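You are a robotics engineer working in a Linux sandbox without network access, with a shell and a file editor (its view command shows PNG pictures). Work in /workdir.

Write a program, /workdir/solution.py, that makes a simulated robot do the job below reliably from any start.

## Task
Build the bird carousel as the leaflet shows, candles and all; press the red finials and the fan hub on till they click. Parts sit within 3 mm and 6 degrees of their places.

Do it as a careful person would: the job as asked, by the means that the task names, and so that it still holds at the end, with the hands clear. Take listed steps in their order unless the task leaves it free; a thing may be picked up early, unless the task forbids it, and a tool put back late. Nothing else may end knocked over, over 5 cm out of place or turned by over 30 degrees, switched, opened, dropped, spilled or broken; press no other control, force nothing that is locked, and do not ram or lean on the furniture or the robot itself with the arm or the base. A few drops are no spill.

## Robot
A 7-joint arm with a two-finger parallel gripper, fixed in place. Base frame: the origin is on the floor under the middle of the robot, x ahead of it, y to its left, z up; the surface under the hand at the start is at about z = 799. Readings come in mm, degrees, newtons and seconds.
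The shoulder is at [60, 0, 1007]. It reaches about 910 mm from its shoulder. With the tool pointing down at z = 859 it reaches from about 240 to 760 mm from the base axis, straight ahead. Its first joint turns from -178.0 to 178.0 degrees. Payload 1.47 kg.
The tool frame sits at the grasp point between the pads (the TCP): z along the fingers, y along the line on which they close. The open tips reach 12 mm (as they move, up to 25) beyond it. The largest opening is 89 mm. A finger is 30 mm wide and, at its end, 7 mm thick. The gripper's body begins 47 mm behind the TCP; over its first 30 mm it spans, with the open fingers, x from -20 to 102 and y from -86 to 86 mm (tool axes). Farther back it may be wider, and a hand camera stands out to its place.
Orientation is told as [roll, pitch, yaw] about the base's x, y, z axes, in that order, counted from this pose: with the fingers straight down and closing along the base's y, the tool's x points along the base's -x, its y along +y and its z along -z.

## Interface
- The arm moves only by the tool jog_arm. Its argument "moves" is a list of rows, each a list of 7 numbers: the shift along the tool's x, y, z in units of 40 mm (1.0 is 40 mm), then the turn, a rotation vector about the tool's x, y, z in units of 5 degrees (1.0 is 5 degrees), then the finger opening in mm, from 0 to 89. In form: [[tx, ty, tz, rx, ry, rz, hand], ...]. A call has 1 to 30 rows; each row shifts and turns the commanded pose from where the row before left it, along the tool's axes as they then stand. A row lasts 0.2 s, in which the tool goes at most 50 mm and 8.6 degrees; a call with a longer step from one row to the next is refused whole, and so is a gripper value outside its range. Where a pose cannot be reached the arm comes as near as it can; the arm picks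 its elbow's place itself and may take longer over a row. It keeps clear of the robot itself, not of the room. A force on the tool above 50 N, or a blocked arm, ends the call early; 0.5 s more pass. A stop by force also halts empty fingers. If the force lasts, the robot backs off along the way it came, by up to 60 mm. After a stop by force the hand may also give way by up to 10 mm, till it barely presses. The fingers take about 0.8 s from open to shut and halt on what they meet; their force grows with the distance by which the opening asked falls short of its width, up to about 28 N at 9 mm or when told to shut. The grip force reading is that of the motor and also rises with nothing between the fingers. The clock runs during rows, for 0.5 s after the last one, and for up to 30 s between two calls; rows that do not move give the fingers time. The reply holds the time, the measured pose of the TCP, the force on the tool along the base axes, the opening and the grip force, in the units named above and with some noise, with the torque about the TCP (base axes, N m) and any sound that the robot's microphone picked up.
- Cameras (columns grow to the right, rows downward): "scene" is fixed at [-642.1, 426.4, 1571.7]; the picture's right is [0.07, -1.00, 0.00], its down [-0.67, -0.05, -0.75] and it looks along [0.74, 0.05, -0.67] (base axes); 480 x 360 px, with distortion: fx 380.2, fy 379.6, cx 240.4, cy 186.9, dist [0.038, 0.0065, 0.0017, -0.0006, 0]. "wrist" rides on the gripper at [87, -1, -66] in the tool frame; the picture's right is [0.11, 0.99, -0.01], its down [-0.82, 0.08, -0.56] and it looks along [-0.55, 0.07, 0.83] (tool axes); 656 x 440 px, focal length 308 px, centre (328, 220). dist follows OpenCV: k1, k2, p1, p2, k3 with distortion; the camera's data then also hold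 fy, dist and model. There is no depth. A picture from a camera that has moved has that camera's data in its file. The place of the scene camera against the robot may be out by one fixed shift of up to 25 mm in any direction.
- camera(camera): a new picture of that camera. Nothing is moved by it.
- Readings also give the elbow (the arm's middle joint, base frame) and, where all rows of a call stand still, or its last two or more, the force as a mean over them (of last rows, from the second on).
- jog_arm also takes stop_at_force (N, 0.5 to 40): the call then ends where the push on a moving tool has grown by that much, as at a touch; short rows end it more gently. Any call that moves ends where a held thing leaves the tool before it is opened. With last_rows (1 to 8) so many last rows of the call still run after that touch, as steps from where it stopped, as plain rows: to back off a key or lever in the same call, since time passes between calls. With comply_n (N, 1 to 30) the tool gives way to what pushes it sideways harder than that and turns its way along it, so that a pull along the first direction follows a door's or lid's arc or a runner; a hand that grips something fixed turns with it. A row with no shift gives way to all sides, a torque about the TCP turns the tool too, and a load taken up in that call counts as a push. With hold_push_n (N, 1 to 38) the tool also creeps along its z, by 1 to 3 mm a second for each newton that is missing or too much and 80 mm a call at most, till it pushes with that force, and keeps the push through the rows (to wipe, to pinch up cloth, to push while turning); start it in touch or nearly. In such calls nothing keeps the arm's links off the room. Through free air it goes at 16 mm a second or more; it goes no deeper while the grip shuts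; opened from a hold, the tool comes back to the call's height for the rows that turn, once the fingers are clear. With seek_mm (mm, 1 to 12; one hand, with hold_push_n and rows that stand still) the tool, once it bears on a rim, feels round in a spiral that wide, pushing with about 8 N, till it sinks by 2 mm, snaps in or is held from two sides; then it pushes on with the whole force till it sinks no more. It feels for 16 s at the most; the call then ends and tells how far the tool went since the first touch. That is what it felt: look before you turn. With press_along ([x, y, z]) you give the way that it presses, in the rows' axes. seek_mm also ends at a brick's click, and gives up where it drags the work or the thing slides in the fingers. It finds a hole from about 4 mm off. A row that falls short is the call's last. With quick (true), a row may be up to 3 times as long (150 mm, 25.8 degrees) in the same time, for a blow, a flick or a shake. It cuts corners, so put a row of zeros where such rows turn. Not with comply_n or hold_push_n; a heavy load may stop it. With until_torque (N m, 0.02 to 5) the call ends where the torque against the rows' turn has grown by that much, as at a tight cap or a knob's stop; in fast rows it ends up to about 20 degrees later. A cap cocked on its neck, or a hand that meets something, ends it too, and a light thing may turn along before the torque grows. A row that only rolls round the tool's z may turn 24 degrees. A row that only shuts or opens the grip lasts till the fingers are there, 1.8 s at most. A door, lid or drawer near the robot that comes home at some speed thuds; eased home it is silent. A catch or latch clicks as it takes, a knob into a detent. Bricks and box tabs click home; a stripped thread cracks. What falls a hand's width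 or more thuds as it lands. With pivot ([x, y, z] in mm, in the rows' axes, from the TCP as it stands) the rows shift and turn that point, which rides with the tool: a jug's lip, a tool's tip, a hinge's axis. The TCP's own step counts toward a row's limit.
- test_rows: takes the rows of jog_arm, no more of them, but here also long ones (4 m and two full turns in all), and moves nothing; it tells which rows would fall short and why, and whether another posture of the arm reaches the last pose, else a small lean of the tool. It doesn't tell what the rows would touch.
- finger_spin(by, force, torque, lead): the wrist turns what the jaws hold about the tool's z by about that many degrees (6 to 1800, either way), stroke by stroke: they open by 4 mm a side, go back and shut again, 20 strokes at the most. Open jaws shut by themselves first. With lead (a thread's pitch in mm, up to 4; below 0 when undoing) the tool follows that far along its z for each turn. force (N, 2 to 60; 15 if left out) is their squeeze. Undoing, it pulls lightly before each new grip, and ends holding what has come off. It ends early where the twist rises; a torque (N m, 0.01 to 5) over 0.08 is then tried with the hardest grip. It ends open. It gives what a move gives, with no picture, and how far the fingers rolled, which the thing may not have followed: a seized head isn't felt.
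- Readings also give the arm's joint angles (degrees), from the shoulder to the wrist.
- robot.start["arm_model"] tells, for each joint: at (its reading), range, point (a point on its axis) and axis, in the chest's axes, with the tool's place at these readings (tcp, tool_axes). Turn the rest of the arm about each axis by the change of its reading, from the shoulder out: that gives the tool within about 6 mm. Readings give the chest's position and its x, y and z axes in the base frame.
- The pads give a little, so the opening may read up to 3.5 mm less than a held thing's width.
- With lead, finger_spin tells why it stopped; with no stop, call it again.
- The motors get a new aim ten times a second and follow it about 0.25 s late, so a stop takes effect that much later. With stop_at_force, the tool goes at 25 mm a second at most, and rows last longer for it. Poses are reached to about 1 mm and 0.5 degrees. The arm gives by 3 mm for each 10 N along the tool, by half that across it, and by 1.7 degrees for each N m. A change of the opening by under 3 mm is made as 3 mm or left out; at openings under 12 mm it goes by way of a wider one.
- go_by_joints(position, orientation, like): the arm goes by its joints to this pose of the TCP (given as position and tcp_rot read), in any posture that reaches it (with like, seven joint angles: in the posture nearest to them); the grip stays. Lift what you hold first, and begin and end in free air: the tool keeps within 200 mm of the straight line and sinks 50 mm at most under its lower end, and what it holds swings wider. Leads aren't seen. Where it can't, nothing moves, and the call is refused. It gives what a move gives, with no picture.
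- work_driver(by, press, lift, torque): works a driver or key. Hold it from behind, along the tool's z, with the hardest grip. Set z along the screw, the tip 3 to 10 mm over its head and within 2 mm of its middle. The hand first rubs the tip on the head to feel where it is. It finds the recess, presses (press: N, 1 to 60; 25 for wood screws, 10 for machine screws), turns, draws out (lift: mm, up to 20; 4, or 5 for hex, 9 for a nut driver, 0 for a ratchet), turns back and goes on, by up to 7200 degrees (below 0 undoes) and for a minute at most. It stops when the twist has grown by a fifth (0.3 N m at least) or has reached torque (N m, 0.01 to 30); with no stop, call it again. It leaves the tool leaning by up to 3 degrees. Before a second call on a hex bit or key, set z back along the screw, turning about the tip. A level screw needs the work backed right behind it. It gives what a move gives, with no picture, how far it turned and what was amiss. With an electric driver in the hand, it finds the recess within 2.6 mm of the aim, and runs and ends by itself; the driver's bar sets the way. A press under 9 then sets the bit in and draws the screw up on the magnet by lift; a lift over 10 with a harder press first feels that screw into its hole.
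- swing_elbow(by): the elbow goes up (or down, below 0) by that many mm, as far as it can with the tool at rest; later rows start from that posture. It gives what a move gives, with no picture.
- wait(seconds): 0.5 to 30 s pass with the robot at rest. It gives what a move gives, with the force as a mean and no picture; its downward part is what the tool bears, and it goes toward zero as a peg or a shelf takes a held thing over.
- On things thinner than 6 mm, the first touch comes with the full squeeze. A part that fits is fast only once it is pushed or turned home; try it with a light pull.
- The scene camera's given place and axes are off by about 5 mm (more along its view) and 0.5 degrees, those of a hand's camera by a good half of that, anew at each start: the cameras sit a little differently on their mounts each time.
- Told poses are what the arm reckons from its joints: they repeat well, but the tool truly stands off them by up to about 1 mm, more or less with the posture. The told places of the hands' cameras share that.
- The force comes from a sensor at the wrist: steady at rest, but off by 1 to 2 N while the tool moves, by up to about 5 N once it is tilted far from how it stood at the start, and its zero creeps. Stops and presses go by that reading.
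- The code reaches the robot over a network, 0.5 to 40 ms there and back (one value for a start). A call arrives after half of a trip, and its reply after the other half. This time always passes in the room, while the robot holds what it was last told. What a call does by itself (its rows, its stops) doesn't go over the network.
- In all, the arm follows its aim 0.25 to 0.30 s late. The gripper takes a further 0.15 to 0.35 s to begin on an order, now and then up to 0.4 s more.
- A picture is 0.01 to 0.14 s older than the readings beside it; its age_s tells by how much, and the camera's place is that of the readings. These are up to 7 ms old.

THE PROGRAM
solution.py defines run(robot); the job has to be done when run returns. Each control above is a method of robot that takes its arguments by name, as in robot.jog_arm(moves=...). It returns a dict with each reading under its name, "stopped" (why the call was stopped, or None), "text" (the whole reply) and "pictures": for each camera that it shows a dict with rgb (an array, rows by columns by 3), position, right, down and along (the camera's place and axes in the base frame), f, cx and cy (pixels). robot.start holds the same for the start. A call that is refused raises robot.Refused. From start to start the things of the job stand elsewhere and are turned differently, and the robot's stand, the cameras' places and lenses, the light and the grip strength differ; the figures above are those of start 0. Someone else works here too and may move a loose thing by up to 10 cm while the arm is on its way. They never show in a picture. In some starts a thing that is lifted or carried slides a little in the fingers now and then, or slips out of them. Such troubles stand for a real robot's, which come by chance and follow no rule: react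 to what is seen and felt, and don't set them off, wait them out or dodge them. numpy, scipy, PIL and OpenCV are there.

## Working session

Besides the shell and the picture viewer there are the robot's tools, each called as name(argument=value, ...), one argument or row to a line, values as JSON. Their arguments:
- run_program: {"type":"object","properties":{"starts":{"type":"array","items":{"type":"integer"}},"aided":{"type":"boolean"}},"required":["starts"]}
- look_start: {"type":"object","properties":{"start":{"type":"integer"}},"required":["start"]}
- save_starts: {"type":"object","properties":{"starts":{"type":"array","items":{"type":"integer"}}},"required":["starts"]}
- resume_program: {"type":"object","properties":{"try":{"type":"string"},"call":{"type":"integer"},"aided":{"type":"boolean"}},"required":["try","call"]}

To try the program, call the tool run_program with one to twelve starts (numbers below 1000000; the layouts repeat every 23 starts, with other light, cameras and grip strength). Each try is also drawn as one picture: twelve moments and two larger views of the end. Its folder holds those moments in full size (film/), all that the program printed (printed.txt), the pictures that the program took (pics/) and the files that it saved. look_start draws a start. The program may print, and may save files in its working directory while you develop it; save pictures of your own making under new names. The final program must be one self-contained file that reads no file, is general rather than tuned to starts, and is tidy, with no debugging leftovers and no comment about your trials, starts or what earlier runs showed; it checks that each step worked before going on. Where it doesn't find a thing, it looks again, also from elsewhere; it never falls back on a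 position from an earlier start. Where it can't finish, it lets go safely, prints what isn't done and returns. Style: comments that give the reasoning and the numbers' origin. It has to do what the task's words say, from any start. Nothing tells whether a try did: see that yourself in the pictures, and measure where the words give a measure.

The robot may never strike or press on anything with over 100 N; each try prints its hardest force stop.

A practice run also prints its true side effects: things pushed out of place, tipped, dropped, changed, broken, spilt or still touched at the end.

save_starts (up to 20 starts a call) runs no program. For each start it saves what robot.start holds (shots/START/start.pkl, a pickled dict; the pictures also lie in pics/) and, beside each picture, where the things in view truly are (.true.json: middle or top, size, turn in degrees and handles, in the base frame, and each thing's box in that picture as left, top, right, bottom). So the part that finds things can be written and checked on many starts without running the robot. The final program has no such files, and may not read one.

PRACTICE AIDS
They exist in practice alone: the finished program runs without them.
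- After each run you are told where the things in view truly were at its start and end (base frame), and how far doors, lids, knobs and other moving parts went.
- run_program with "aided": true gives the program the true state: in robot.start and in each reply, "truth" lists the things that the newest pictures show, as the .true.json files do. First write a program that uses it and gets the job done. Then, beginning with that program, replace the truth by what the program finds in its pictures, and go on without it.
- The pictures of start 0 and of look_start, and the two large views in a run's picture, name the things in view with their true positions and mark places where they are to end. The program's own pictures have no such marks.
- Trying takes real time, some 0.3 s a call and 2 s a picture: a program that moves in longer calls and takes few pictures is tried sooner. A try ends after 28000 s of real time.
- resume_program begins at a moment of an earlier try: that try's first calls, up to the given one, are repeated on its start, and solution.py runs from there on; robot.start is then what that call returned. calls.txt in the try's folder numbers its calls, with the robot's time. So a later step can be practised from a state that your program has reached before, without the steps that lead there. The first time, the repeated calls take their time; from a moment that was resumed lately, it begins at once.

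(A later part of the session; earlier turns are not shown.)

View /workdir/tmp/m.png

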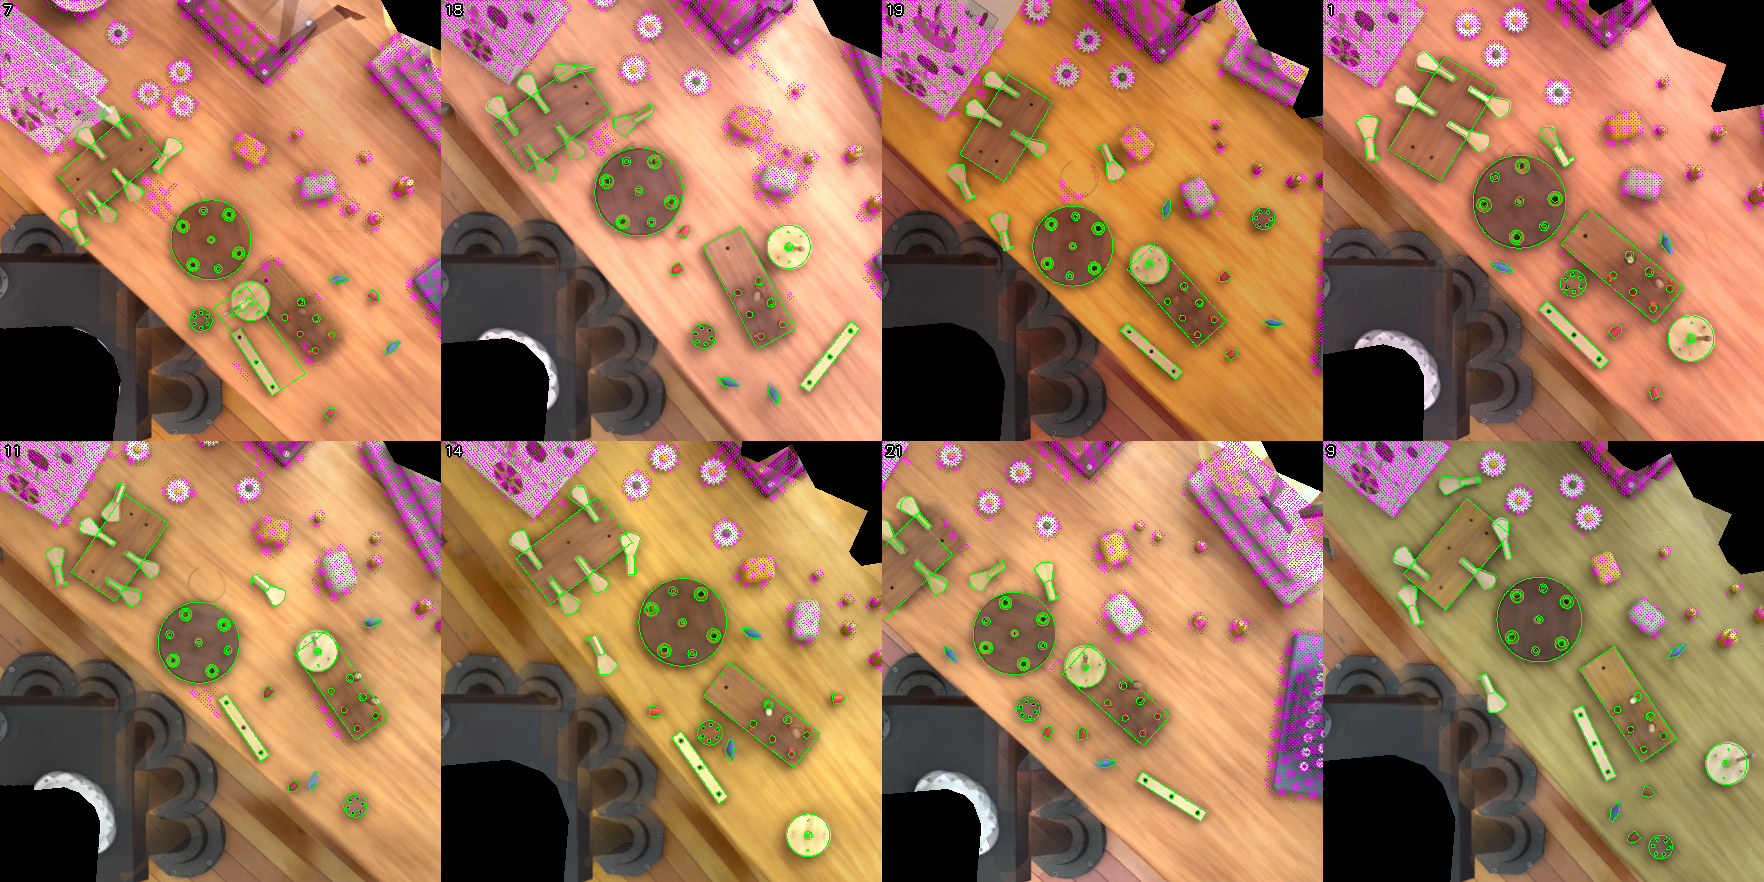

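```bash
cd /workdir && wc -l src/*.py dev/*
```

```text
   216 src/a_geom.py
   146 src/b_kit.py
   265 src/c_vision.py
   216 src/d_find.py
   175 src/e_arm.py
   206 src/f_plan.py
   342 src/g_bench.py
   338 src/h_job.py
     3 dev/build.sh
     7 dev/calls.py
    41 dev/common.py
     9 dev/crops.py
     4 dev/ed.py
    90 dev/hooks.py
     5 dev/ims.py
    24 dev/kin0.py
     3 dev/lg.sh
    43 dev/lib0.py
    27 dev/m_base.py
    51 dev/m_parts.py
    28 dev/m_parts2.py
    66 dev/measure.py
     4 dev/mk.sh
     7 dev/mkjobs.py
    17 dev/mont.py
    10 dev/pic.sh
    12 dev/t_clutter.py
    25 dev/t_find.py
    28 dev/t_plan.py
     5 dev/t_plan0.py
    22 dev/t_why.py
    24 dev/thaw.py
    25 dev/x_diag.py
    14 dev/x_lib.py
     6 dev/x_run.py
     8 dev/x_survey.py
  2512 total
```

```bash
cd /workdir && cat src/a_geom.py src/b_kit.py
```

```text
import collections
import functools
import itertools

import cv2
import numpy as np
from numpy.linalg import inv
from scipy import ndimage
from scipy.spatial import ConvexHull, cKDTree
from scipy.spatial.transform import Rotation

X, Y, Z = np.eye(3)


# ---------------------------------------------------------------------------------------------
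# Poses (4 x 4 matrices; millimetres and degrees)
# ---------------------------------------------------------------------------------------------

def norm(v):
    return np.linalg.norm(v, axis=-1)


def unit(v):
    v = np.asarray(v, float)
    return v / np.maximum(norm(v), 1e-12)[..., None]


def pose(rotation=np.eye(3), position=(0, 0, 0)):
    T = np.eye(4)
    T[:3, :3], T[:3, 3] = rotation, position
    return T


def shift(v):
    return pose(position=v)


def spin(vector):
    """The pose that turns by a rotation vector in radians."""
    return pose(cv2.Rodrigues(np.array(vector, float))[0])


def turn(axis, degrees):
    return spin(unit(axis) * np.radians(degrees))


def about(point, T):
    """The motion T, made about `point` instead of the origin."""
    return shift(point) @ T @ shift(-np.asarray(point))


def apply(T, points):
    return np.asarray(points) @ T[:3, :3].T + T[:3, 3]


def rotvec(T):
    return Rotation.from_matrix(T[:3, :3]).as_rotvec()


def angle(a, b):
    return np.degrees(np.arccos(np.clip(np.sum(unit(a) * unit(b), -1), -1, 1)))


def heading(degrees):
    return np.array([np.cos(np.radians(degrees)), np.sin(np.radians(degrees)), 0.0])


def bearing(v):
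    return np.degrees(np.arctan2(v[1], v[0]))


def wrap(degrees, period=360):
    return (degrees + period / 2) % period - period / 2


def frame(z, x, position=(0, 0, 0)):
    """The pose with its z along `z` and its x as near to `x` as can be."""
    z = unit(z)
    y = unit(np.cross(z, x))
    return pose(np.column_stack([np.cross(y, z), y, z]), position)


def swing(a, b):
    """The least turn that takes direction a to direction b."""
    return turn(np.cross(a, b), angle(a, b))


def apart(A, B):
    """Distance and angle between two poses."""
    return norm(A[:3, 3] - B[:3, 3]), np.degrees(norm(rotvec(inv(A) @ B)))


def cheapest(options):
    """The item of the (cost, item) pair with the least cost."""
    return min(options, key=lambda option: option[0])[1]


def between(A, B, t):
    T = A @ spin(rotvec(inv(A) @ B) * t)
    T[:3, 3] = A[:3, 3] + t * (B[:3, 3] - A[:3, 3])
    return T


# ---------------------------------------------------------------------------------------------
# Shapes
# ---------------------------------------------------------------------------------------------

def loft(rings):
    """Corners and triangles of the closed solid through rings that run anticlockwise."""
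    rings = np.asarray(rings, float)
    count, n = rings.shape[:2]
    i, j = np.arange(n), (np.arange(n) + 1) % n
    last = (count - 1) * n
    faces = [np.c_[np.full(n, count * n), j, i], np.c_[np.full(n, count * n + 1), last + i, last + j]]
    for k in range(0, last, n):
        faces += [np.c_[k + i, k + j, k + n + j], np.c_[k + i, k + n + j, k + n + i]]
    return np.vstack([*rings, rings[0].mean(0), rings[-1].mean(0)]), np.vstack(faces)


def lathe(profile, at=(0, 0, 0), sides=20):
    """A turned solid from its (radius, height) pairs, bottom first."""
    circle = np.array([heading(360 * k / sides) for k in range(sides)])
    circle /= 1 - (np.pi / sides) ** 2 / 3      # the polygon's mean radius is then the circle's
    return loft([circle * r + Z * z + at for r, z in profile])


def prism(outline, low, high, T=np.eye(4)):
    return loft([apply(T, [(x, y, z) for x, y in outline]) for z in (low, high)])


def block(low, high, T=np.eye(4)):
    (x0, y0, z0), (x1, y1, z1) = low, high
    return prism([(x0, y0), (x1, y0), (x1, y1), (x0, y1)], z0, z1, T)


class Shape:
    """A triangle mesh that can tell which of its edges a camera sees."""

    def __init__(self, solids, scale=1.0):
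        starts = np.cumsum([0] + [len(corners) for corners, _ in solids])
        self.corners = np.vstack([corners for corners, _ in solids]) * scale
        self.faces = np.vstack([faces + k for (_, faces), k in zip(solids, starts)])
        a, b, c = self.corners[self.faces.T]
        cross = np.cross(b - a, c - a)
        self.normals, self.areas = unit(cross), norm(cross) / 2
        self.offsets = np.sum(self.normals * a, 1)
        # The solids are closed, so after sorting each edge comes twice in a row, once per face.
        edges = np.sort(self.faces[:, [0, 1, 1, 2, 2, 0]].reshape(-1, 2), 1)
        order = np.lexsort(edges.T)
        self.edges, self.sides = edges[order[::2]], order.reshape(-1, 2) // 3
        self.sharp = angle(*self.normals[self.sides.T]) > 55
        self.low, self.high = self.corners.min(0), self.corners.max(0)
        self.middle = (self.low + self.high) / 2
        self.radius = norm(self.corners - self.middle).max()

    def skin(self, spacing):
        """Points spread evenly over the surface, and their normals."""
        total = np.cumsum(self.areas)
        face = np.searchsorted(total, np.arange(spacing ** 2 / 2, total[-1], spacing ** 2))
        weights = np.random.default_rng(0).dirichlet((1, 1, 1), len(face))
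        return np.einsum('nk,nkj->nj', weights, self.corners[self.faces[face]]), self.normals[face]

    def points(self):
        """The surface as a cloud of points, for telling what comes near it."""
        cell = 2.5 if self.areas.sum() < 20000 else 4
        points = np.vstack([self.corners, self.skin(cell / 2.5)[0]])
        return points[np.unique(np.round(points / cell), axis=0, return_index=True)[1]]

    def topple(self, downs):
        """Let go on a table with each of these directions down: (direction down at rest, mm of fall)."""
        volumes = self.areas * self.offsets
        centroid = volumes @ self.corners[self.faces].sum(1) / 4 / volumes.sum()
        corners = self.corners[ConvexHull(self.corners).vertices] - centroid
        heights = np.max(downs @ corners.T, 1)
        for _ in range(1500):
            # It tips a little about its lowest corner, whichever that is by now.
            lowest = corners[np.argmax(downs @ corners.T, 1)]
            downs = unit(downs - 0.03 / self.radius * (lowest - np.sum(lowest * downs, 1, keepdims=True) * downs))
        return downs, heights - np.max(downs @ corners.T, 1)

    def hides(self, eye, points, slack=0.7):
        """Which points lie behind the shape as seen from `eye` (all in the shape's frame)."""
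        hidden = np.zeros(len(points), bool)
        rays = unit(points - eye)
        near = np.flatnonzero(norm(np.cross(self.middle - eye, rays)) < self.radius)
        if len(near):
            height = self.normals @ eye - self.offsets
            front = np.flatnonzero(height > 0)
            a, b, c = self.corners[self.faces[front].T] - eye
            r = rays[near]
            i, j = np.nonzero((r @ np.cross(a, b).T <= 0) & (r @ np.cross(b, c).T <= 0)
                              & (r @ np.cross(c, a).T <= 0))
            i, j = near[i], front[j]
            depth = height[j] / np.maximum(-np.sum(rays[i] * self.normals[j], 1), 1e-9)
            hidden[i[depth < norm(points[i] - eye) - slack]] = True
        return hidden

    def outline(self, eye, spacing, creases=True):
        """Points on the edges seen from `eye`: (edge, share along it, point, outward, on the rim)."""
        front = (self.normals @ eye > self.offsets)[self.sides]
        rim = front[:, 0] != front[:, 1]
        seen = np.flatnonzero(rim | (self.sharp & front[:, 0] & creases))
        a, b = self.corners[self.edges[seen].T]
        across = np.cross(b - a, unit(a - eye))
        length = norm(across)
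        total = np.cumsum(length)
        marks = np.arange(spacing / 2, total[-1] if len(seen) else 0, spacing)
        k = np.searchsorted(total, marks)
        share = 1 - (total[k] - marks) / length[k]
        points = a[k] + share[:, None] * (b - a)[k]
        outward = unit(across[k])
        outward[np.sum(outward * self.normals[self.sides[seen[k]]].sum(1), 1) < 0] *= -1
        # A hair outside the edge, so that its own faces do not count as hiding it.
        keep = ~self.hides(eye, points + 0.05 * outward)
        return seen[k][keep], share[keep], points[keep], outward[keep], rim[seen[k]][keep]


# ---------------------------------------------------------------------------------------------
# The kit. Sizes are those of a mid-sized kit, from outlines fitted to close-up pictures; a kit
# differs from them by one common factor, which is measured on the base. Each part's z points up
# in the finished carousel. Pegs have about 0.4 mm of play a side in their holes.
# ---------------------------------------------------------------------------------------------

PLATE_TOP, SOCKET_TOP = 18.0, 31.0              # above the base's underside
CUPS = [66 * heading(a) for a in (50, 130, 230, 310)]
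SOCKETS = [64 * X, -64 * X]                     # the bridge's end holes are as far apart
DISC_TOP, PIN_TOP, COLLAR_TOP, SPINDLE_TOP = 24.0, 32.0, 139.0, 151.3   # above the turntable's foot
PINS = [29 * Y, -29 * Y]
PILLAR_FOOT, PILLAR_SHOULDER, PILLAR_TOP = 12.0, 107.0, 127.0
BRIDGE_TOP, HUB_TOP, FINIAL_TOP, VANE_PEG = 11.0, 18.0, 25.0, 13.3
HUB_HOLE = 16.0                                 # radius at which the six square holes lie
STEM = np.array([15.5, 0, 6.15])                # the middle of a vane's stem
RACK_TOP, BOARD_TOP = 17.0, 19.0                # the boards that hold the candles and the vanes


def ring(radius, at):
    """The rim of a hole in a flat face, as a disc without thickness."""
    return lathe([(radius, -0.01), (radius, 0.01)], at, 14)


def base_solids():
    def tube(outer, inner, at):
        return [lathe([(outer, PLATE_TOP), (outer, SOCKET_TOP)], at, 14), ring(inner, at + SOCKET_TOP * Z)]

    solids = [lathe([(83.7, 0), (85.7, 2.5), (85.7, 12.8), (81.7, PLATE_TOP)], sides=56)]
    solids += tube(7.5, 3.2, 0 * X)
    for at in SOCKETS:
        solids += tube(8.5, 4.2, at)
    for at in CUPS:
        solids += tube(8.8, 6.7, at) + [ring(13.4, at + (PLATE_TOP + 0.7) * Z)]
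    return solids


def turntable_solids():
    shaft = [(7.8, DISC_TOP), (5.3, 31.6), (5.3, 58.5), (7.4, 66.8), (7.4, 81), (4, 88.3), (2.95, 88.3),
             (2.95, 136.2), (3.7, 136.2), (3.7, COLLAR_TOP), (2.95, COLLAR_TOP), (2.95, 150), (1.8, SPINDLE_TOP)]
    return [lathe([(2.8, 0), (2.8, 15.8)], sides=10), lathe([(41.8, 15.8), (41.8, DISC_TOP)], sides=40),
            lathe(shaft, sides=12)] + [lathe([(1.9, DISC_TOP), (1.9, PIN_TOP)], at, 8) for at in PINS]


def bird_solids():
    # Elliptic sections from tail to beak: x, bottom, top, half width.
    sections = [(-20.9, 25.9, 28.2, 2.9), (-16, 21.9, 28.2, 4.2), (-10, 17.8, 28.2, 5.9), (-4, 14.9, 29.7, 7.8),
                (2, 14.1, 31.5, 8.4), (7, 16.1, 34.2, 7.2), (11, 20, 38.8, 5.8), (15, 31.3, 38.8, 3.6),
                (18, 33.7, 37.6, 2.5), (22.1, 34.5, 35.6, 0.6)]
    circle = [heading(a) for a in range(0, 360, 30)]
    body = [[(x, w * c, (low + high + (high - low) * s) / 2) for c, s, _ in circle] for x, low, high, w in sections]
    return [loft(body), lathe([(7.9, 0), (7.9, 13.9)], sides=16)]


def candle_solids():
    return [lathe([(5.4, 0), (6.4, 1), (6.4, 51.5), (2.4, 57.5)], sides=16)]


def pillar_solids():
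    return [lathe([(2.8, 0), (3.8, 1), (3.8, PILLAR_FOOT), (7.9, PILLAR_FOOT), (7.9, 22.4), (6.7, 27), (7.9, 31.8),
                   (7.9, 87.5), (6.7, 92), (7.9, 96.8), (7.9, PILLAR_SHOULDER), (3.8, PILLAR_SHOULDER),
                   (3.8, 126), (2.8, PILLAR_TOP)], sides=14)]


def bridge_solids():
    holes = [ring(4.5, at + z * Z) for at in (*SOCKETS, 0 * X) for z in (0, BRIDGE_TOP)]
    return [block((-79, -11, 0), (79, 11, BRIDGE_TOP))] + holes


def finial_solids():
    return [lathe([(9.4, 0), (9.35, 6), (9, 15.5), (6, 20), (0.4, FINIAL_TOP)]), ring(4.2, 0 * Z)]


def hub_solids():
    low, high = (HUB_HOLE - 3.2, -3.2, HUB_TOP - 0.01), (HUB_HOLE + 3.2, 3.2, HUB_TOP + 0.01)
    holes = [block(low, high, turn(Z, 60 * k)) for k in range(6)]
    return [lathe([(24, 0), (24, HUB_TOP)], sides=32), ring(3.3, 0 * Z)] + holes


def vane_solids():
    """The origin is where the peg leaves the stem; the blade lies along x, pitched by 30 degrees."""
    half = [(32.3, 7.1), (60, 18.1), (67.5, 20), (70.3, 19.2), (72, 16.9), (74.1, 13), (76.8, 7), (78, 2)]
    blade = prism([(x, -y) for x, y in half] + half[::-1], -1, 1, shift(6.2 * Z) @ turn(X, 30))
    return [block((-4.1, -4.85, 0), (35.8, 4.85, 12.3)), block((-2.8, -2.8, -VANE_PEG), (2.8, 2.8, 0)), blade]


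def stem_width(roll):
    """The width of a vane's stem between pads that are rolled against its sides."""
    return 9.7 * np.abs(np.cos(np.radians(roll))) + 12.3 * np.abs(np.sin(np.radians(roll)))


SOLIDS = {'base': base_solids(), 'turntable': turntable_solids(), 'bird': bird_solids(),
          'candle': candle_solids(), 'pillar': pillar_solids(), 'bridge': bridge_solids(),
          'finial': finial_solids(), 'hub': hub_solids(), 'vane': vane_solids(),
          'rack': [block((-112.5, -42, 0), (112.5, 42, RACK_TOP))],
          'board': [block((-100, -56, 0), (100, 56, BOARD_TOP))]}


class Body:
    """A rigid thing of known shape, and where it is believed to be."""

    def __init__(self, kind, shape, T):
        self.kind, self.shape, self.pose = kind, shape, T
        self.parent = self.seat = None      # what it has been built onto, and its proper pose on that

    @property
    def middle(self):
        return apply(self.pose, self.shape.middle)

    @property
    def points(self):
        return apply(self.pose, self.shape.points)

    def moved(self, T):
        return Body(self.kind, self.shape, T)

    def hides(self, eye, points):
        back = inv(self.pose)
        return self.shape.hides(apply(back, eye), apply(back, points))


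# ---------------------------------------------------------------------------------------------
# The hand, in the tool frame. Sizes are from the robot's description and its own pictures.
# ---------------------------------------------------------------------------------------------

WIDE_OPEN = 89


def tip_reach(opening):
    """How far the fingertips stand beyond the TCP; they swing on an arc (felt against a table)."""
    return float(np.interp(opening, (0, 8, 15, 30, 50, 70, 89), (24.3, 25, 25.2, 24.8, 22.8, 18.7, 12.4)))


def finger_boxes(opening):
    """(low, high) corners of one finger's plate, the rib on its back, its knuckle and its links."""
    g, tip = opening / 2, tip_reach(opening)
    return [((-15, g, tip - 41), (15, g + 7.2, tip)), ((-8, g + 7, tip - 41), (8, g + 12, tip - 12)),
            ((-15, g + 1, tip - 60), (15, g + 24, tip - 38)), ((-19, 0, -80), (19, g + 42, tip - 56))]


def hand_boxes(opening, load=None):
    """Low and high corners of a finger, the camera, the gripper's housing, the wrist and a carried load."""
    rest = [((0, -24, -100), (108, 24, -47)), ((-20, -50, -80), (20, 50, -47)),
            ((-42, -58, -150), (60, 58, -75)), ((-48, -48, -290), (48, 48, -150))]
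    return np.array(finger_boxes(opening) + rest + ([load] if load else []), np.float32).swapaxes(0, 1)
```

```bash
cd /workdir && cat src/c_vision.py
```

```text
# ---------------------------------------------------------------------------------------------
# Seeing: known shapes are laid over the edges in the hand camera's pictures
# ---------------------------------------------------------------------------------------------

def told_camera(picture):
    axes = np.column_stack([picture['right'], picture['down'], picture['along']])
    return pose(Rotation.from_matrix(axes).as_matrix(), picture['position'])


def nudge(x):
    """A small motion: three shifts and a rotation vector in degrees."""
    return shift(x[:3]) @ spin(np.radians(x[3:6]))


def sample(image, pixels, how=cv2.INTER_LINEAR):
    return cv2.remap(image, pixels.astype(np.float32), None, how, borderMode=cv2.BORDER_REPLICATE)


class View:
    """A picture of the hand camera; `mount_error` takes the told camera pose to the true one."""

    def __init__(self, picture, tool, opening, mount_error=np.eye(4), held=None):
        self.told, self.tool = told_camera(picture), tool
        self.focal = picture['f']
        self.centre = np.array([picture['cx'], picture['cy']]) - 0.5
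        rgb = picture['rgb'].astype(np.float32) / 255
        self.size = np.array(rgb.shape[1::-1])
        self.lab = cv2.GaussianBlur(cv2.cvtColor(rgb, cv2.COLOR_RGB2Lab), (0, 0), 0.7)
        self.light = cv2.GaussianBlur(cv2.pow(rgb, 2.2), (0, 0), 0.6)
        self.fingers = [block(*box, turn(Z, side)) for box in finger_boxes(opening) for side in (0, 180)]
        self.in_front = [Body('fingers', Shape(self.fingers), tool)] + ([held] if held else [])
        self.correct(mount_error)

    def correct(self, mount_error):
        self.pose = self.told @ mount_error
        self.eye, self.back = self.pose[:3, 3], inv(self.pose)
        covered = np.zeros(self.lab.shape[:2], np.uint8)
        for corners, _ in self.fingers:
            self.paint(covered, apply(self.tool, corners), 1)
        # 1 where the picture shows the room, 0 on the fingers and (by replication) beyond its border.
        self.clear = 1 - cv2.dilate(covered, np.ones((15, 15)))
        self.clear[[0, -1]] = self.clear[:, [0, -1]] = 0

    def project(self, points):
        p = apply(self.back, points)
        return p[..., :2] / np.maximum(p[..., 2:], 1) * self.focal + self.centre

    def paint(self, image, points, value):
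        corners = np.clip(self.project(points), -5000, 5000).astype(np.int32)
        cv2.fillConvexPoly(image, cv2.convexHull(corners), value)

    def inside(self, pixels, margin=3):
        return np.all((pixels > margin) & (pixels < self.size - 1 - margin), -1)

    def cells(self, pixels):
        u, v = np.moveaxis(np.clip(pixels + 0.5, 0, self.size - 1).astype(int), -1, 0)
        return v, u

    def shows(self, points):
        return self.clear[self.cells(self.project(points))] > 0

    def grain(self, point):
        """Millimetres per pixel at a point."""
        return max(apply(self.back, point)[2], 50) / self.focal

    def contour(self, body, others=None, step=2.5, creases=True):
        """The body's visible edge points, a step of pixels apart: (points, outward, weights), body frame."""
        grain = self.grain(body.middle)
        _, _, points, outward, rim = body.shape.outline(apply(inv(body.pose), self.eye), step * grain, creases)
        world = apply(body.pose, points)
        keep = self.inside(self.project(world))
        if others is not None:
            # Points right beside something in front are dropped too: its edge would pass for theirs.
            aside = 2.5 * grain * outward @ body.pose[:3, :3].T
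            for other in (*self.in_front, *others):
                k = np.flatnonzero(keep)
                probes = np.vstack([world[k], world[k] + aside[k]])
                keep[k] = ~other.hides(self.eye, probes).reshape(2, -1).any(0)
        return points[keep], outward[keep], np.where(rim[keep], 1.0, 0.4)

    def traces(self, T, points, outward):
        """Contour points at pose T: their places, their pixels and the contour's normals in the picture."""
        world = apply(T, points)
        return world, self.project(world), unit((outward @ (self.back @ T)[:3, :3].T)[:, :2])

    def slopes(self, world, pixels, normals):
        """Pixels that each point moves along its normal for a millimetre along each base axis."""
        depth = apply(self.back, world)[:, 2:]
        along = -np.sum(normals * (pixels - self.centre), 1)
        return np.c_[normals * self.focal, along] / np.maximum(depth, 1) @ self.back[:3, :3]

    def edges_near(self, pixels, normals, reach):
        """Offset along each normal to the likeliest edge, and how clear that edge is (0 to 1)."""
        steps = np.arange(-int(2 * reach) - 2, int(2 * reach) + 2.1, 0.5)
        lines = pixels[:, None] + steps[:, None] * normals[:, None]
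        sideways = normals[:, None, ::-1] * (-1, 1)

        def contrast(image):
            profile = sum(sample(image, lines + k * sideways, cv2.INTER_CUBIC) for k in (-1.2, 0, 1.2)) / 3
            return norm(profile[:, 2:] - profile[:, :-2])

        seen, steps, rows = contrast(self.lab), steps[1:-1], np.arange(len(pixels))
        peaks = seen[:, 1:-1] * (seen[:, 1:-1] >= np.maximum(seen[:, 2:], seen[:, :-2]))
        clarity = np.clip((peaks - 1) / 4, 0, 1)        # wood grain and noise stay near 1 Lab unit a pixel
        best = np.argmax(clarity * np.exp(-steps[1:-1] ** 2 / (2 * reach ** 2)), 1)
        clarity, best = clarity[rows, best], best + 1
        # A lens blurs light, not gamma-coded values: only in linear light is an edge where it truly is.
        linear = contrast(self.light)
        for _ in range(2):
            best = np.clip(best + np.argmax([linear[rows, best + k] for k in (-1, 0, 1)], 0) - 1, 1, len(steps) - 2)
        a, b, c = (linear[rows, best + k] for k in (-1, 0, 1))
        return steps[best] + np.clip(0.25 * (a - c) / np.minimum(a - 2 * b + c, -1e-9), -0.5, 0.5), clarity

    def ridges(self):
        """For eight directions, how clearly an edge across it passes near each pixel (0 to 255)."""
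        gx, gy = (cv2.Sobel(self.lab, -1, k, 1 - k, scale=1 / 8) for k in (1, 0))
        xx, xy, yy = (cv2.GaussianBlur(cv2.transform(g, np.ones((1, 3))), (0, 0), 0.7)
                      for g in (gx * gx, gx * gy, gy * gy))
        across = [np.sqrt(np.abs(c * c * xx + 2 * c * s * xy + s * s * yy))
                  for c, s, _ in (heading(22.5 * k).tolist() for k in range(8))]
        maps = [np.clip((across[k] - across[k - 4] - 0.7) * 80, 0, 255).astype(np.uint8) for k in range(8)]
        return np.array([cv2.GaussianBlur(cv2.dilate(m, np.ones((3, 3))), (0, 0), 1) for m in maps])

    def stencil(self, body):
        """A few dozen pixels on the body's contour, and the direction of each for `ridges`."""
        step = max(2.0, body.shape.radius / self.grain(body.middle) / 10)
        _, pixels, normals = self.traces(body.pose, *self.contour(body, None, step, False)[:2])
        return pixels, np.round(bearing(normals.T) / 22.5).astype(int) % 8


class Chart(View):
    """Pictures laid together on a level plane, as if seen from far above."""

    CELL = 2.0

    def __init__(self, views, middle, radius):
        far = 1e5
        self.pose = frame(-Z, X, middle + far * Z)
        self.eye, self.back, self.focal = self.pose[:3, 3], inv(self.pose), far / self.CELL
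        half = int(radius / self.CELL)
        self.centre, self.size = np.full(2, half), np.full(2, 2 * half + 1)
        self.plane = np.array([X * self.CELL, -Y * self.CELL, middle + half * self.CELL * (Y - X)])
        self.views = views
        total, weights = 0, 1e-12
        for view in views:
            # The most nearly upright view of each spot is least wrong for things off the plane.
            du, dv = np.float32((np.arange(self.size[0]) - self.project(view.eye)[:, None]) * self.CELL / 100)
            weight = self.lay(view, view.clear) * cv2.pow(1 + du ** 2 + dv[:, None] ** 2, -4)
            total, weights = total + self.lay(view, view.lab) * weight[..., None], weights + weight
        self.lab, self.clear = total / weights[..., None], np.uint8(weights > 1e-11)

    def places(self, u, v):
        return np.stack([u, v, np.ones_like(u)], -1) @ self.plane

    def lay(self, view, image):
        """An image of the view's, as it falls on the chart's plane."""
        rays = self.plane @ view.back[:3, :3].T + np.outer(Z, view.back[:3, 3])
        lens = np.array([view.focal * X, view.focal * Y, [*view.centre, 1]])
        return cv2.warpPerspective(image, (rays @ lens).T, tuple(self.size.tolist()),
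                                   flags=cv2.INTER_LINEAR | cv2.WARP_INVERSE_MAP)

    def agreement(self, bounds, width):
        """0 to 1: how far the views agree that a patch of this width has a colour within the bounds."""
        votes = sum(self.lay(view, np.float32(coloured(view.lab, bounds) * view.clear)) for view in self.views)
        share = votes / (sum(self.lay(view, view.clear) for view in self.views) + np.float32(0.3))
        return np.minimum(1.7 * cv2.blur(share, (1 + 2 * int(width / 2 / self.CELL),) * 2), 1)

    def scan(self, body):
        """Share of the contour on edges, with the body's middle moved to each pixel in turn."""
        pixels, directions = self.stencil(body)
        n = self.size[0]
        total = np.zeros((n, n), np.uint16)
        for (u, v), k in zip(np.round(pixels - self.project(body.middle)).astype(int), directions):
            total[max(-v, 0):n - v, max(-u, 0):n - u] += self.ridges[k, max(v, 0):n + v, max(u, 0):n + u]
        return total / np.float32(255 * len(pixels))


def sweep(body, views, offsets):
    """Share of the body's contour that lies on edges, for each of many small shifts of the body."""
    hits, count = np.zeros(len(offsets)), np.zeros(len(offsets))
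    for view in views:
        pixels, directions = view.stencil(body)
        cells = view.cells(pixels + (view.project(body.middle + offsets) - view.project(body.middle))[:, None])
        clear = view.clear[cells]
        hits += np.sum(view.ridges[(directions, *cells)] * clear, 1) / 255
        count += clear.sum(1)
    return hits / (count + 5)


def lattice(radius, step, heights=(0,)):
    ticks = np.arange(-int(radius / step), int(radius / step) + 1) * step
    offsets = np.array(list(itertools.product(ticks, ticks, heights)), float)
    return offsets[norm(offsets[:, :2]) <= radius]


def fit(body, views, others, slack, axes=None, reaches=(5, 3, 2, 1.3, 1, 1), start=None):
    """Pull the body's contour onto the edges. Returns the pose and the share of contour that matched.

    `slack` tells how far the pose may be off (mm, degrees) along and about `axes`; by default these
    are the base's axes at the body's middle. The search narrows through `reaches` (pixels).
    """
    axes = shift(body.middle) if axes is None else axes
    stiffness = 1 / np.maximum(np.array(slack, float), 1e-3) ** 2
    T, match = body.pose if start is None else start, 0.0
    for reach in reaches:
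        moved = inv(axes) @ T @ inv(body.pose) @ axes
        pivot = (axes @ moved)[:3, 3]
        rows, gaps, weights, possible = [], [], [], 8.0
        for view in views:
            points, outward, weight = view.contour(body.moved(T), others)
            if len(points) < 4:
                continue
            world, pixels, normals = view.traces(T, points, outward)
            gap, clarity = view.edges_near(pixels, normals, reach)
            slope = view.slopes(world, pixels, normals)
            rows.append(np.c_[slope @ axes[:3, :3], np.radians(np.cross(world - pivot, slope)) @ axes[:3, :3]])
            gaps.append(gap)
            weights.append(weight * clarity)
            possible += weight.sum()
        if not rows:
            return T, 0.0
        J, gap, weight = np.vstack(rows), np.concatenate(gaps), np.concatenate(weights)
        so_far = np.r_[moved[:3, 3], np.degrees(rotvec(moved))]
        x = np.zeros(6)
        for _ in range(3):
            # Neighbouring points err alike, so each counts as if it were only good to `reach` pixels.
            w = weight / (1 + (2 * (gap - J @ x) / reach) ** 2) / reach ** 2
            x = np.linalg.solve(J.T @ (J * w[:, None]) + np.diag(stiffness), J.T @ (w * gap) - stiffness * so_far)
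        here = pose(axes[:3, :3], pivot)
        T = here @ nudge(x) @ inv(here) @ T
        match = np.sum(weight * np.exp(-(gap - J @ x) ** 2)) / possible
    return T, match


def calibrate(T, scale, views):
    """Fit the base's pose, the kit's scale and the camera's mounting error to views from all round it."""
    error = np.zeros(6)
    # The camera's told place is good to 3 mm and 0.3 degrees; the base lies flat.
    stiffness = 1 / np.array([20, 20, 20, 20, 0.1, 3, 3, 3, 0.3, 0.3, 0.3]) ** 2
    for reach in (8, 7, 6, 5, 4, 3, 3, 2, 2, 1.5, 1, 1, 1):
        base = Body('base', Shape(SOLIDS['base'], scale), T)
        rows, gaps, weights, possible = [], [], [], 0
        for view in views:
            view.correct(nudge(error))
            points, outward, weight = view.contour(base, [])
            world, pixels, normals = view.traces(T, points, outward)
            gap, clarity = view.edges_near(pixels, normals, reach)
            slope, arm, R = view.slopes(world, pixels, normals), world - T[:3, 3], view.pose[:3, :3]
            rows.append(np.c_[slope, np.radians(np.cross(arm, slope)[:, 2]), np.sum(arm * slope, 1),
                              -slope @ R, -np.radians(np.cross(world - view.eye, slope)) @ R])
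            gaps.append(gap)
            # The plate's rounded rim shows differently in each light; the sockets' rims are crisp.
            weights.append(weight * clarity * np.where((norm(points[:, :2]) > 80.5 * scale) & (reach < 3), 0.05, 1))
            possible += weight.sum()
        J, gap, weight = np.vstack(rows), np.concatenate(gaps), np.concatenate(weights)
        x = np.zeros(11)
        for _ in range(3):
            w = weight / (1 + (2 * (gap - J @ x) / reach) ** 2) / reach ** 2
            x = np.linalg.solve(J.T @ (J * w[:, None]) + np.diag(stiffness),
                                J.T @ (w * gap) - stiffness * np.r_[np.zeros(5), error])
        T, scale, error = shift(x[:3]) @ T @ turn(Z, x[3]), scale * (1 + x[4]), error + x[5:]
    return T, scale, nudge(error), np.sum(weight * np.exp(-(gap - J @ x) ** 2)) / possible
```

```bash
cd /workdir && cat src/d_find.py
```

```text
# ---------------------------------------------------------------------------------------------
# Finding things
# ---------------------------------------------------------------------------------------------

# Wide bounds on lightness, hue and saturation (Lab). Colours shift with the light and the camera,
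# and the table may share them, so they only rule places out; the edges decide.
PALE = ((45, 48, 0.08), (101, 115, 0.54))
DARK = ((8, 5, 0.2), (58, 90, 1.1))
RED = ((15, 0, 0.58), (68, 52, 2))
BLUE = ((20, -120, 0.2), (80, -55, 1))
BROWN = ((25, 5, 0.2), (78, 95, 1))
COLOURS = {'base': DARK, 'turntable': PALE, 'bird': BLUE, 'candle': RED, 'pillar': DARK, 'bridge': PALE,
           'finial': RED, 'hub': DARK, 'vane': PALE, 'rack': BROWN, 'board': BROWN}


def coloured(lab, bounds):
    light, a, b = np.moveaxis(lab, -1, 0)
    tone = np.stack([light, bearing((a, b)), np.hypot(a, b) / (light + 16)], -1)
    return np.all((tone > bounds[0]) & (tone < bounds[1]), -1)


def peaks(score, spacing, count):
    """(u, v) of the highest spots of a map, the highest first."""
    score = np.float32(score)
    for _ in range(count):
        _, best, _, (u, v) = cv2.minMaxLoc(score)
        if best > 0.2:
            yield u, v
            cv2.circle(score, (u, v), spacing, 0, -1)


def nearest_views(views, point, count):
    showing = [view for view in views if view.inside(view.project(point))]
    return sorted(showing, key=lambda view: norm(view.eye - point) + 200 * (not view.shows(point)))[:count]


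def find_base(views, middle, radius):
    """A first guess at the base's pose and the kit's scale."""
    chart = Chart(views, middle + PLATE_TOP * Z, radius)
    dark = cv2.blur(np.float32(coloured(chart.lab, DARK)), (55, 55))
    discs = {scale: chart.scan(Body('base', Shape(SOLIDS['base'][:1], scale), shift(middle))) * dark
             for scale in np.arange(0.88, 1.14, 0.03)}
    guesses = []
    for u, v in peaks(np.max(list(discs.values()), 0), 30, 3):
        scale = max(discs, key=lambda k: discs[k][v, u])
        shape, place = Shape(SOLIDS['base'], scale), chart.places(u, v) - PLATE_TOP * Z
        near, offsets = nearest_views(views, place, 4), lattice(4, 2, range(-21, 22, 3))
        for yaw in range(0, 180, 4):
            scores = sweep(Body('base', shape, shift(place) @ turn(Z, yaw)), near, offsets)
            guesses.append((scores.max(), shift(place + offsets[scores.argmax()]) @ turn(Z, yaw), scale))
    return max(guesses, key=lambda guess: guess[0])[1:]


# How each kind comes to rest: (turn from upright, height of its lowest point over the table, the
# turn about the vertical after which it looks the same again, or 0 if it is round).
UPRIGHT, LYING = np.eye(4), turn(Y, 90)
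USUAL_RESTS = {
    'rack': [(UPRIGHT, 0, 180)], 'board': [(UPRIGHT, 0, 180)], 'base': [(UPRIGHT, 0, 180)],
    'turntable': [(UPRIGHT, 2, 0), (turn(Y, 22), 0, 360)],
    'pillar': [(UPRIGHT, 5, 0)], 'candle': [(UPRIGHT, 4, 0)], 'bird': [(UPRIGHT, 0, 360)],
    'bridge': [(UPRIGHT, 0, 180)], 'hub': [(UPRIGHT, 0, 60)], 'finial': [(LYING, 0, 360), (UPRIGHT, 0, 0)],
    'vane': [(UPRIGHT, BOARD_TOP - VANE_PEG, 360)] + [
        (turn(Y, pitch) @ turn(X, roll), 0, 360) for roll, pitch in ((-35, 12), (-80, -8), (90, -10), (131, 0), (168, 0))]}
FALLEN_RESTS = {
    'turntable': [(turn(Y, 107), 0, 360)], 'pillar': [(LYING, 0, 360)], 'candle': [(LYING, 0, 360)],
    'bird': [(turn(X, 90), 0, 360), (turn(X, -90), 0, 360)], 'bridge': [(turn(X, 90), 0, 180)],
    'hub': [(turn(X, 180), 0, 0), (LYING, 0, 360)]}


def all_rests(kind):
    """The usual rests, and the ways a dropped part may lie on the table, a board or the base."""
    fallen = [rest for rest in USUAL_RESTS[kind] + FALLEN_RESTS.get(kind, []) if rest[1] == 0]
    return USUAL_RESTS[kind] + FALLEN_RESTS.get(kind, []) + [(tilt, PLATE_TOP, period) for tilt, _, period in fallen]


def set_down(shape, T, place):
    """The pose T, moved so that the shape's middle is over `place` and its lowest point level with it."""
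    T = pose(T[:3, :3], -T[:3, :3] @ shape.middle)
    return shift(place - Z * apply(T, shape.corners)[:, 2].min()) @ T


def colour_share(body, views, others):
    """How much of the body's visible surface has a colour that its kind may have."""
    points, normals = body.shape.skin(np.sqrt(body.shape.areas.sum() / 150))
    points, normals = apply(body.pose, points), normals @ body.pose[:3, :3].T
    fitting = [np.zeros(2)]
    for view in views:
        seen = points[(angle(view.eye - points, normals) < 60) & view.shows(points)]
        for other in others:
            seen = seen[~other.hides(view.eye, seen)]
        fitting.append(coloured(view.lab[view.cells(view.project(seen))], COLOURS[body.kind]))
    return np.concatenate(fitting).mean()


def overlap(a, b):
    """Whether two bodies claim the same room."""
    if norm(a.middle - b.middle) > a.shape.radius + b.shape.radius:
        return False
    return np.mean(cKDTree(b.points).query(a.points, distance_upper_bound=5)[0] < 5) > 0.4


class Atlas:
    """Charts of a round patch of the table at any height, made as they are needed."""

    def __init__(self, views, middle, radius):
        self.views, self.middle, self.radius, self.charts = views, middle, radius, {}

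    def at(self, z):
        level = 6 * round((z - self.middle[2]) / 6)
        if level not in self.charts:
            self.charts[level] = Chart(self.views, self.middle + level * Z, self.radius + 130)
        return self.charts[level]


def search(kind, shape, rests, count, atlas, others):
    """The `count` likeliest (score, body) of a kind that rest on the atlas's patch, apart from `others`.

    Every rest and turn is tried at every spot of a chart; the best spots are then tried in the
    pictures themselves, and the best of those are fitted.
    """
    middle, flat = atlas.middle, atlas.at(atlas.middle[2])
    patch = norm(flat.places(*np.indices(flat.size)) - middle) < atlas.radius
    guesses, maps = [], []
    for tilt, lift, period in rests:
        body = Body(kind, shape, set_down(shape, tilt, middle + lift * Z))
        chart = atlas.at(np.median(apply(body.pose, flat.contour(body, creases=False)[0])[:, 2]))
        width = min(shape.high[:2] - shape.low[:2]) / 3
        colour = chart.agreement(COLOURS[kind], width) * patch
        if shape.high[2] * tilt[2, 2] > 8 * width:      # a rod on end shows little from above
            colour *= atlas.at(body.middle[2]).agreement(COLOURS[kind], width)
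        for yaw in np.linspace(0, period, 1 + int(np.radians(period) * max(shape.radius, 25) / 7), endpoint=False):
            guesses.append(body.moved(about(middle, turn(Z, yaw)) @ body.pose))
            maps.append(np.uint8(chart.scan(guesses[-1]) * colour * 255))
    maps, spots, offsets = np.array(maps), [], lattice(5, 1.6)
    for u, v in peaks(maps.max(0) / 255, 4 + int(min(shape.radius, 30) / 5), 12 + 3 * count):
        place = flat.places(u, v)
        views, trials = nearest_views(atlas.views, place, 4), []
        for k in np.argsort(255 - maps[:, v, u])[:3 * len(rests)]:
            body = guesses[k].moved(shift(place - middle) @ guesses[k].pose)
            scores = sweep(body, views, offsets)
            trials.append((scores.max(), body.moved(shift(offsets[scores.argmax()]) @ body.pose)))
            if trials[0][0] < 0.35:
                break
        spots.append((sorted(trials, key=lambda trial: -trial[0])[:len(rests)], views))
    fitted, found = [], []
    for trials, views in sorted(spots, key=lambda spot: -spot[0][0][0])[:2 * count + 3]:
        for _, body in trials:
            lean = 10 if kind == 'vane' else 1          # a vane may lean on its board
            T, match = fit(body, views, others, (5, 5, lean, lean, lean, 15), reaches=(4, 3, 2, 1.5, 1))
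            fitted.append((match * np.sqrt(colour_share(body.moved(T), views, others)), body.moved(T)))
    for score, body in sorted(fitted, key=lambda pair: -pair[0]):
        if not any(overlap(body, other) for other in others + [other for _, other in found]):
            found.append((score, body))
    return found[:count]


def find_table_edge(views, inland, outside):
    """A frame on the table's edge between two places, with its x pointing onto the table."""
    best = (0, None)
    distances, along = np.arange(90, norm(inland - outside), 2.0), np.arange(-450, 451, 20)
    for yaw in bearing(inland - outside) + np.arange(-30, 30.1, 0.5):
        T = shift(inland) @ turn(Z, yaw)
        lines = apply(T, along[:, None] * Y - distances[:, None, None] * X)
        hits, count = 0, 20
        for view in views:
            cells = view.cells(view.project(lines))
            direction = round(bearing(view.back[:3, :3] @ T[:3, 0]) / 22.5) % 8
            hits += np.sum(view.ridges[direction][cells] * view.clear[cells], 1)
            count += view.clear[cells].sum(1)
        if max(hits / count) > best[0]:
            best = max(hits / count), T @ shift(-distances[np.argmax(hits / count)] * X)
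    return best[1]


def bare_table(view, colour):
    """Which pixels show bare table: wide, smooth regions of the table's colour, in light or in shade."""
    lab = cv2.GaussianBlur(view.lab, (0, 0), 1.2)
    shade = (lab[..., 0] + 16) / (colour[0] + 16)
    tint = (lab[..., 1] + 1j * lab[..., 2]) / (colour[1] + 1j * colour[2]) / shade
    leeway = np.where(view.light[..., 0] > 0.93, 1.7, 1)       # overexposed red bends the colour
    unlike = np.maximum(abs(np.angle(tint, deg=True)) / 12, abs(abs(tint) - 1) / 0.35) / leeway
    slope = np.hypot(*(norm(cv2.Sobel(lab, -1, k, 1 - k, scale=1 / 8)) for k in (1, 0)))
    smooth = cv2.erode(np.uint8((unlike < np.where(shade > 1.03, 1.8, 1)) & (shade > 0.5) & (slope < 1.8)), np.ones((3, 3)))
    # Narrow necks are cut first, or the table would leak onto the top of a block of the same colour.
    core = cv2.erode(smooth, np.ones((9, 9)))
    _, regions, stats, _ = cv2.connectedComponentsWithStats(core, connectivity=4)
    return cv2.dilate(core * (stats[regions, cv2.CC_STAT_AREA] > 1600), np.ones((19, 19))) * smooth * view.clear > 0


def find_clutter(views, edge, known):
    """Points round whatever else stands on the table: the room that no sight of bare table passes through."""
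    cell, top = 5, 280          # the leaflet's stand, the tallest thing about, is 250 mm high
    ground = apply(edge, np.arange(15, 750, cell)[:, None, None] * X + np.arange(-750, 750, cell)[:, None] * Y)
    colour = np.median(np.vstack([view.lab[view.cells(view.project(ground))][view.shows(ground)] for view in views]), 0)
    votes = []
    for view in views:
        telling = view.clear.copy()
        for body in known:
            view.paint(telling, apply(body.pose, body.shape.corners), 0)
        view.paint(telling, apply(edge, [(8, -2000, 0), (8, 2000, 0), (-2000, 0, 0)]), 0)
        # A sight of table outweighs three of something unknown; known things and the floor count a
        # little against clutter, and the shadows beside them not at all.
        votes.append(np.where(bare_table(view, colour), -3.2, cv2.erode(telling, np.ones((17, 17))))
                     - 0.6 * (view.clear > telling))
    solid = np.zeros((*ground.shape[:2], top // cell), bool)
    standing = np.ones(ground.shape[:2], bool)
    for k in range(1, top // cell):
        total = sum(vote[view.cells(view.project(ground[standing] + k * cell * Z))] for view, vote in zip(views, votes))
        standing[standing] = total >= (0 if k > 1 else 0.5)
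        solid[..., k] = ndimage.binary_opening(standing, np.ones((2, 2)))
    # Grain and stains give low specks; real things reach 20 mm somewhere.
    solid = ndimage.binary_propagation(solid & (np.arange(top // cell) * cell >= 20), mask=solid)
    i, j, k = np.nonzero(solid & ~ndimage.binary_erosion(solid))
    return ground[i, j] + np.outer(k * cell, Z)
```

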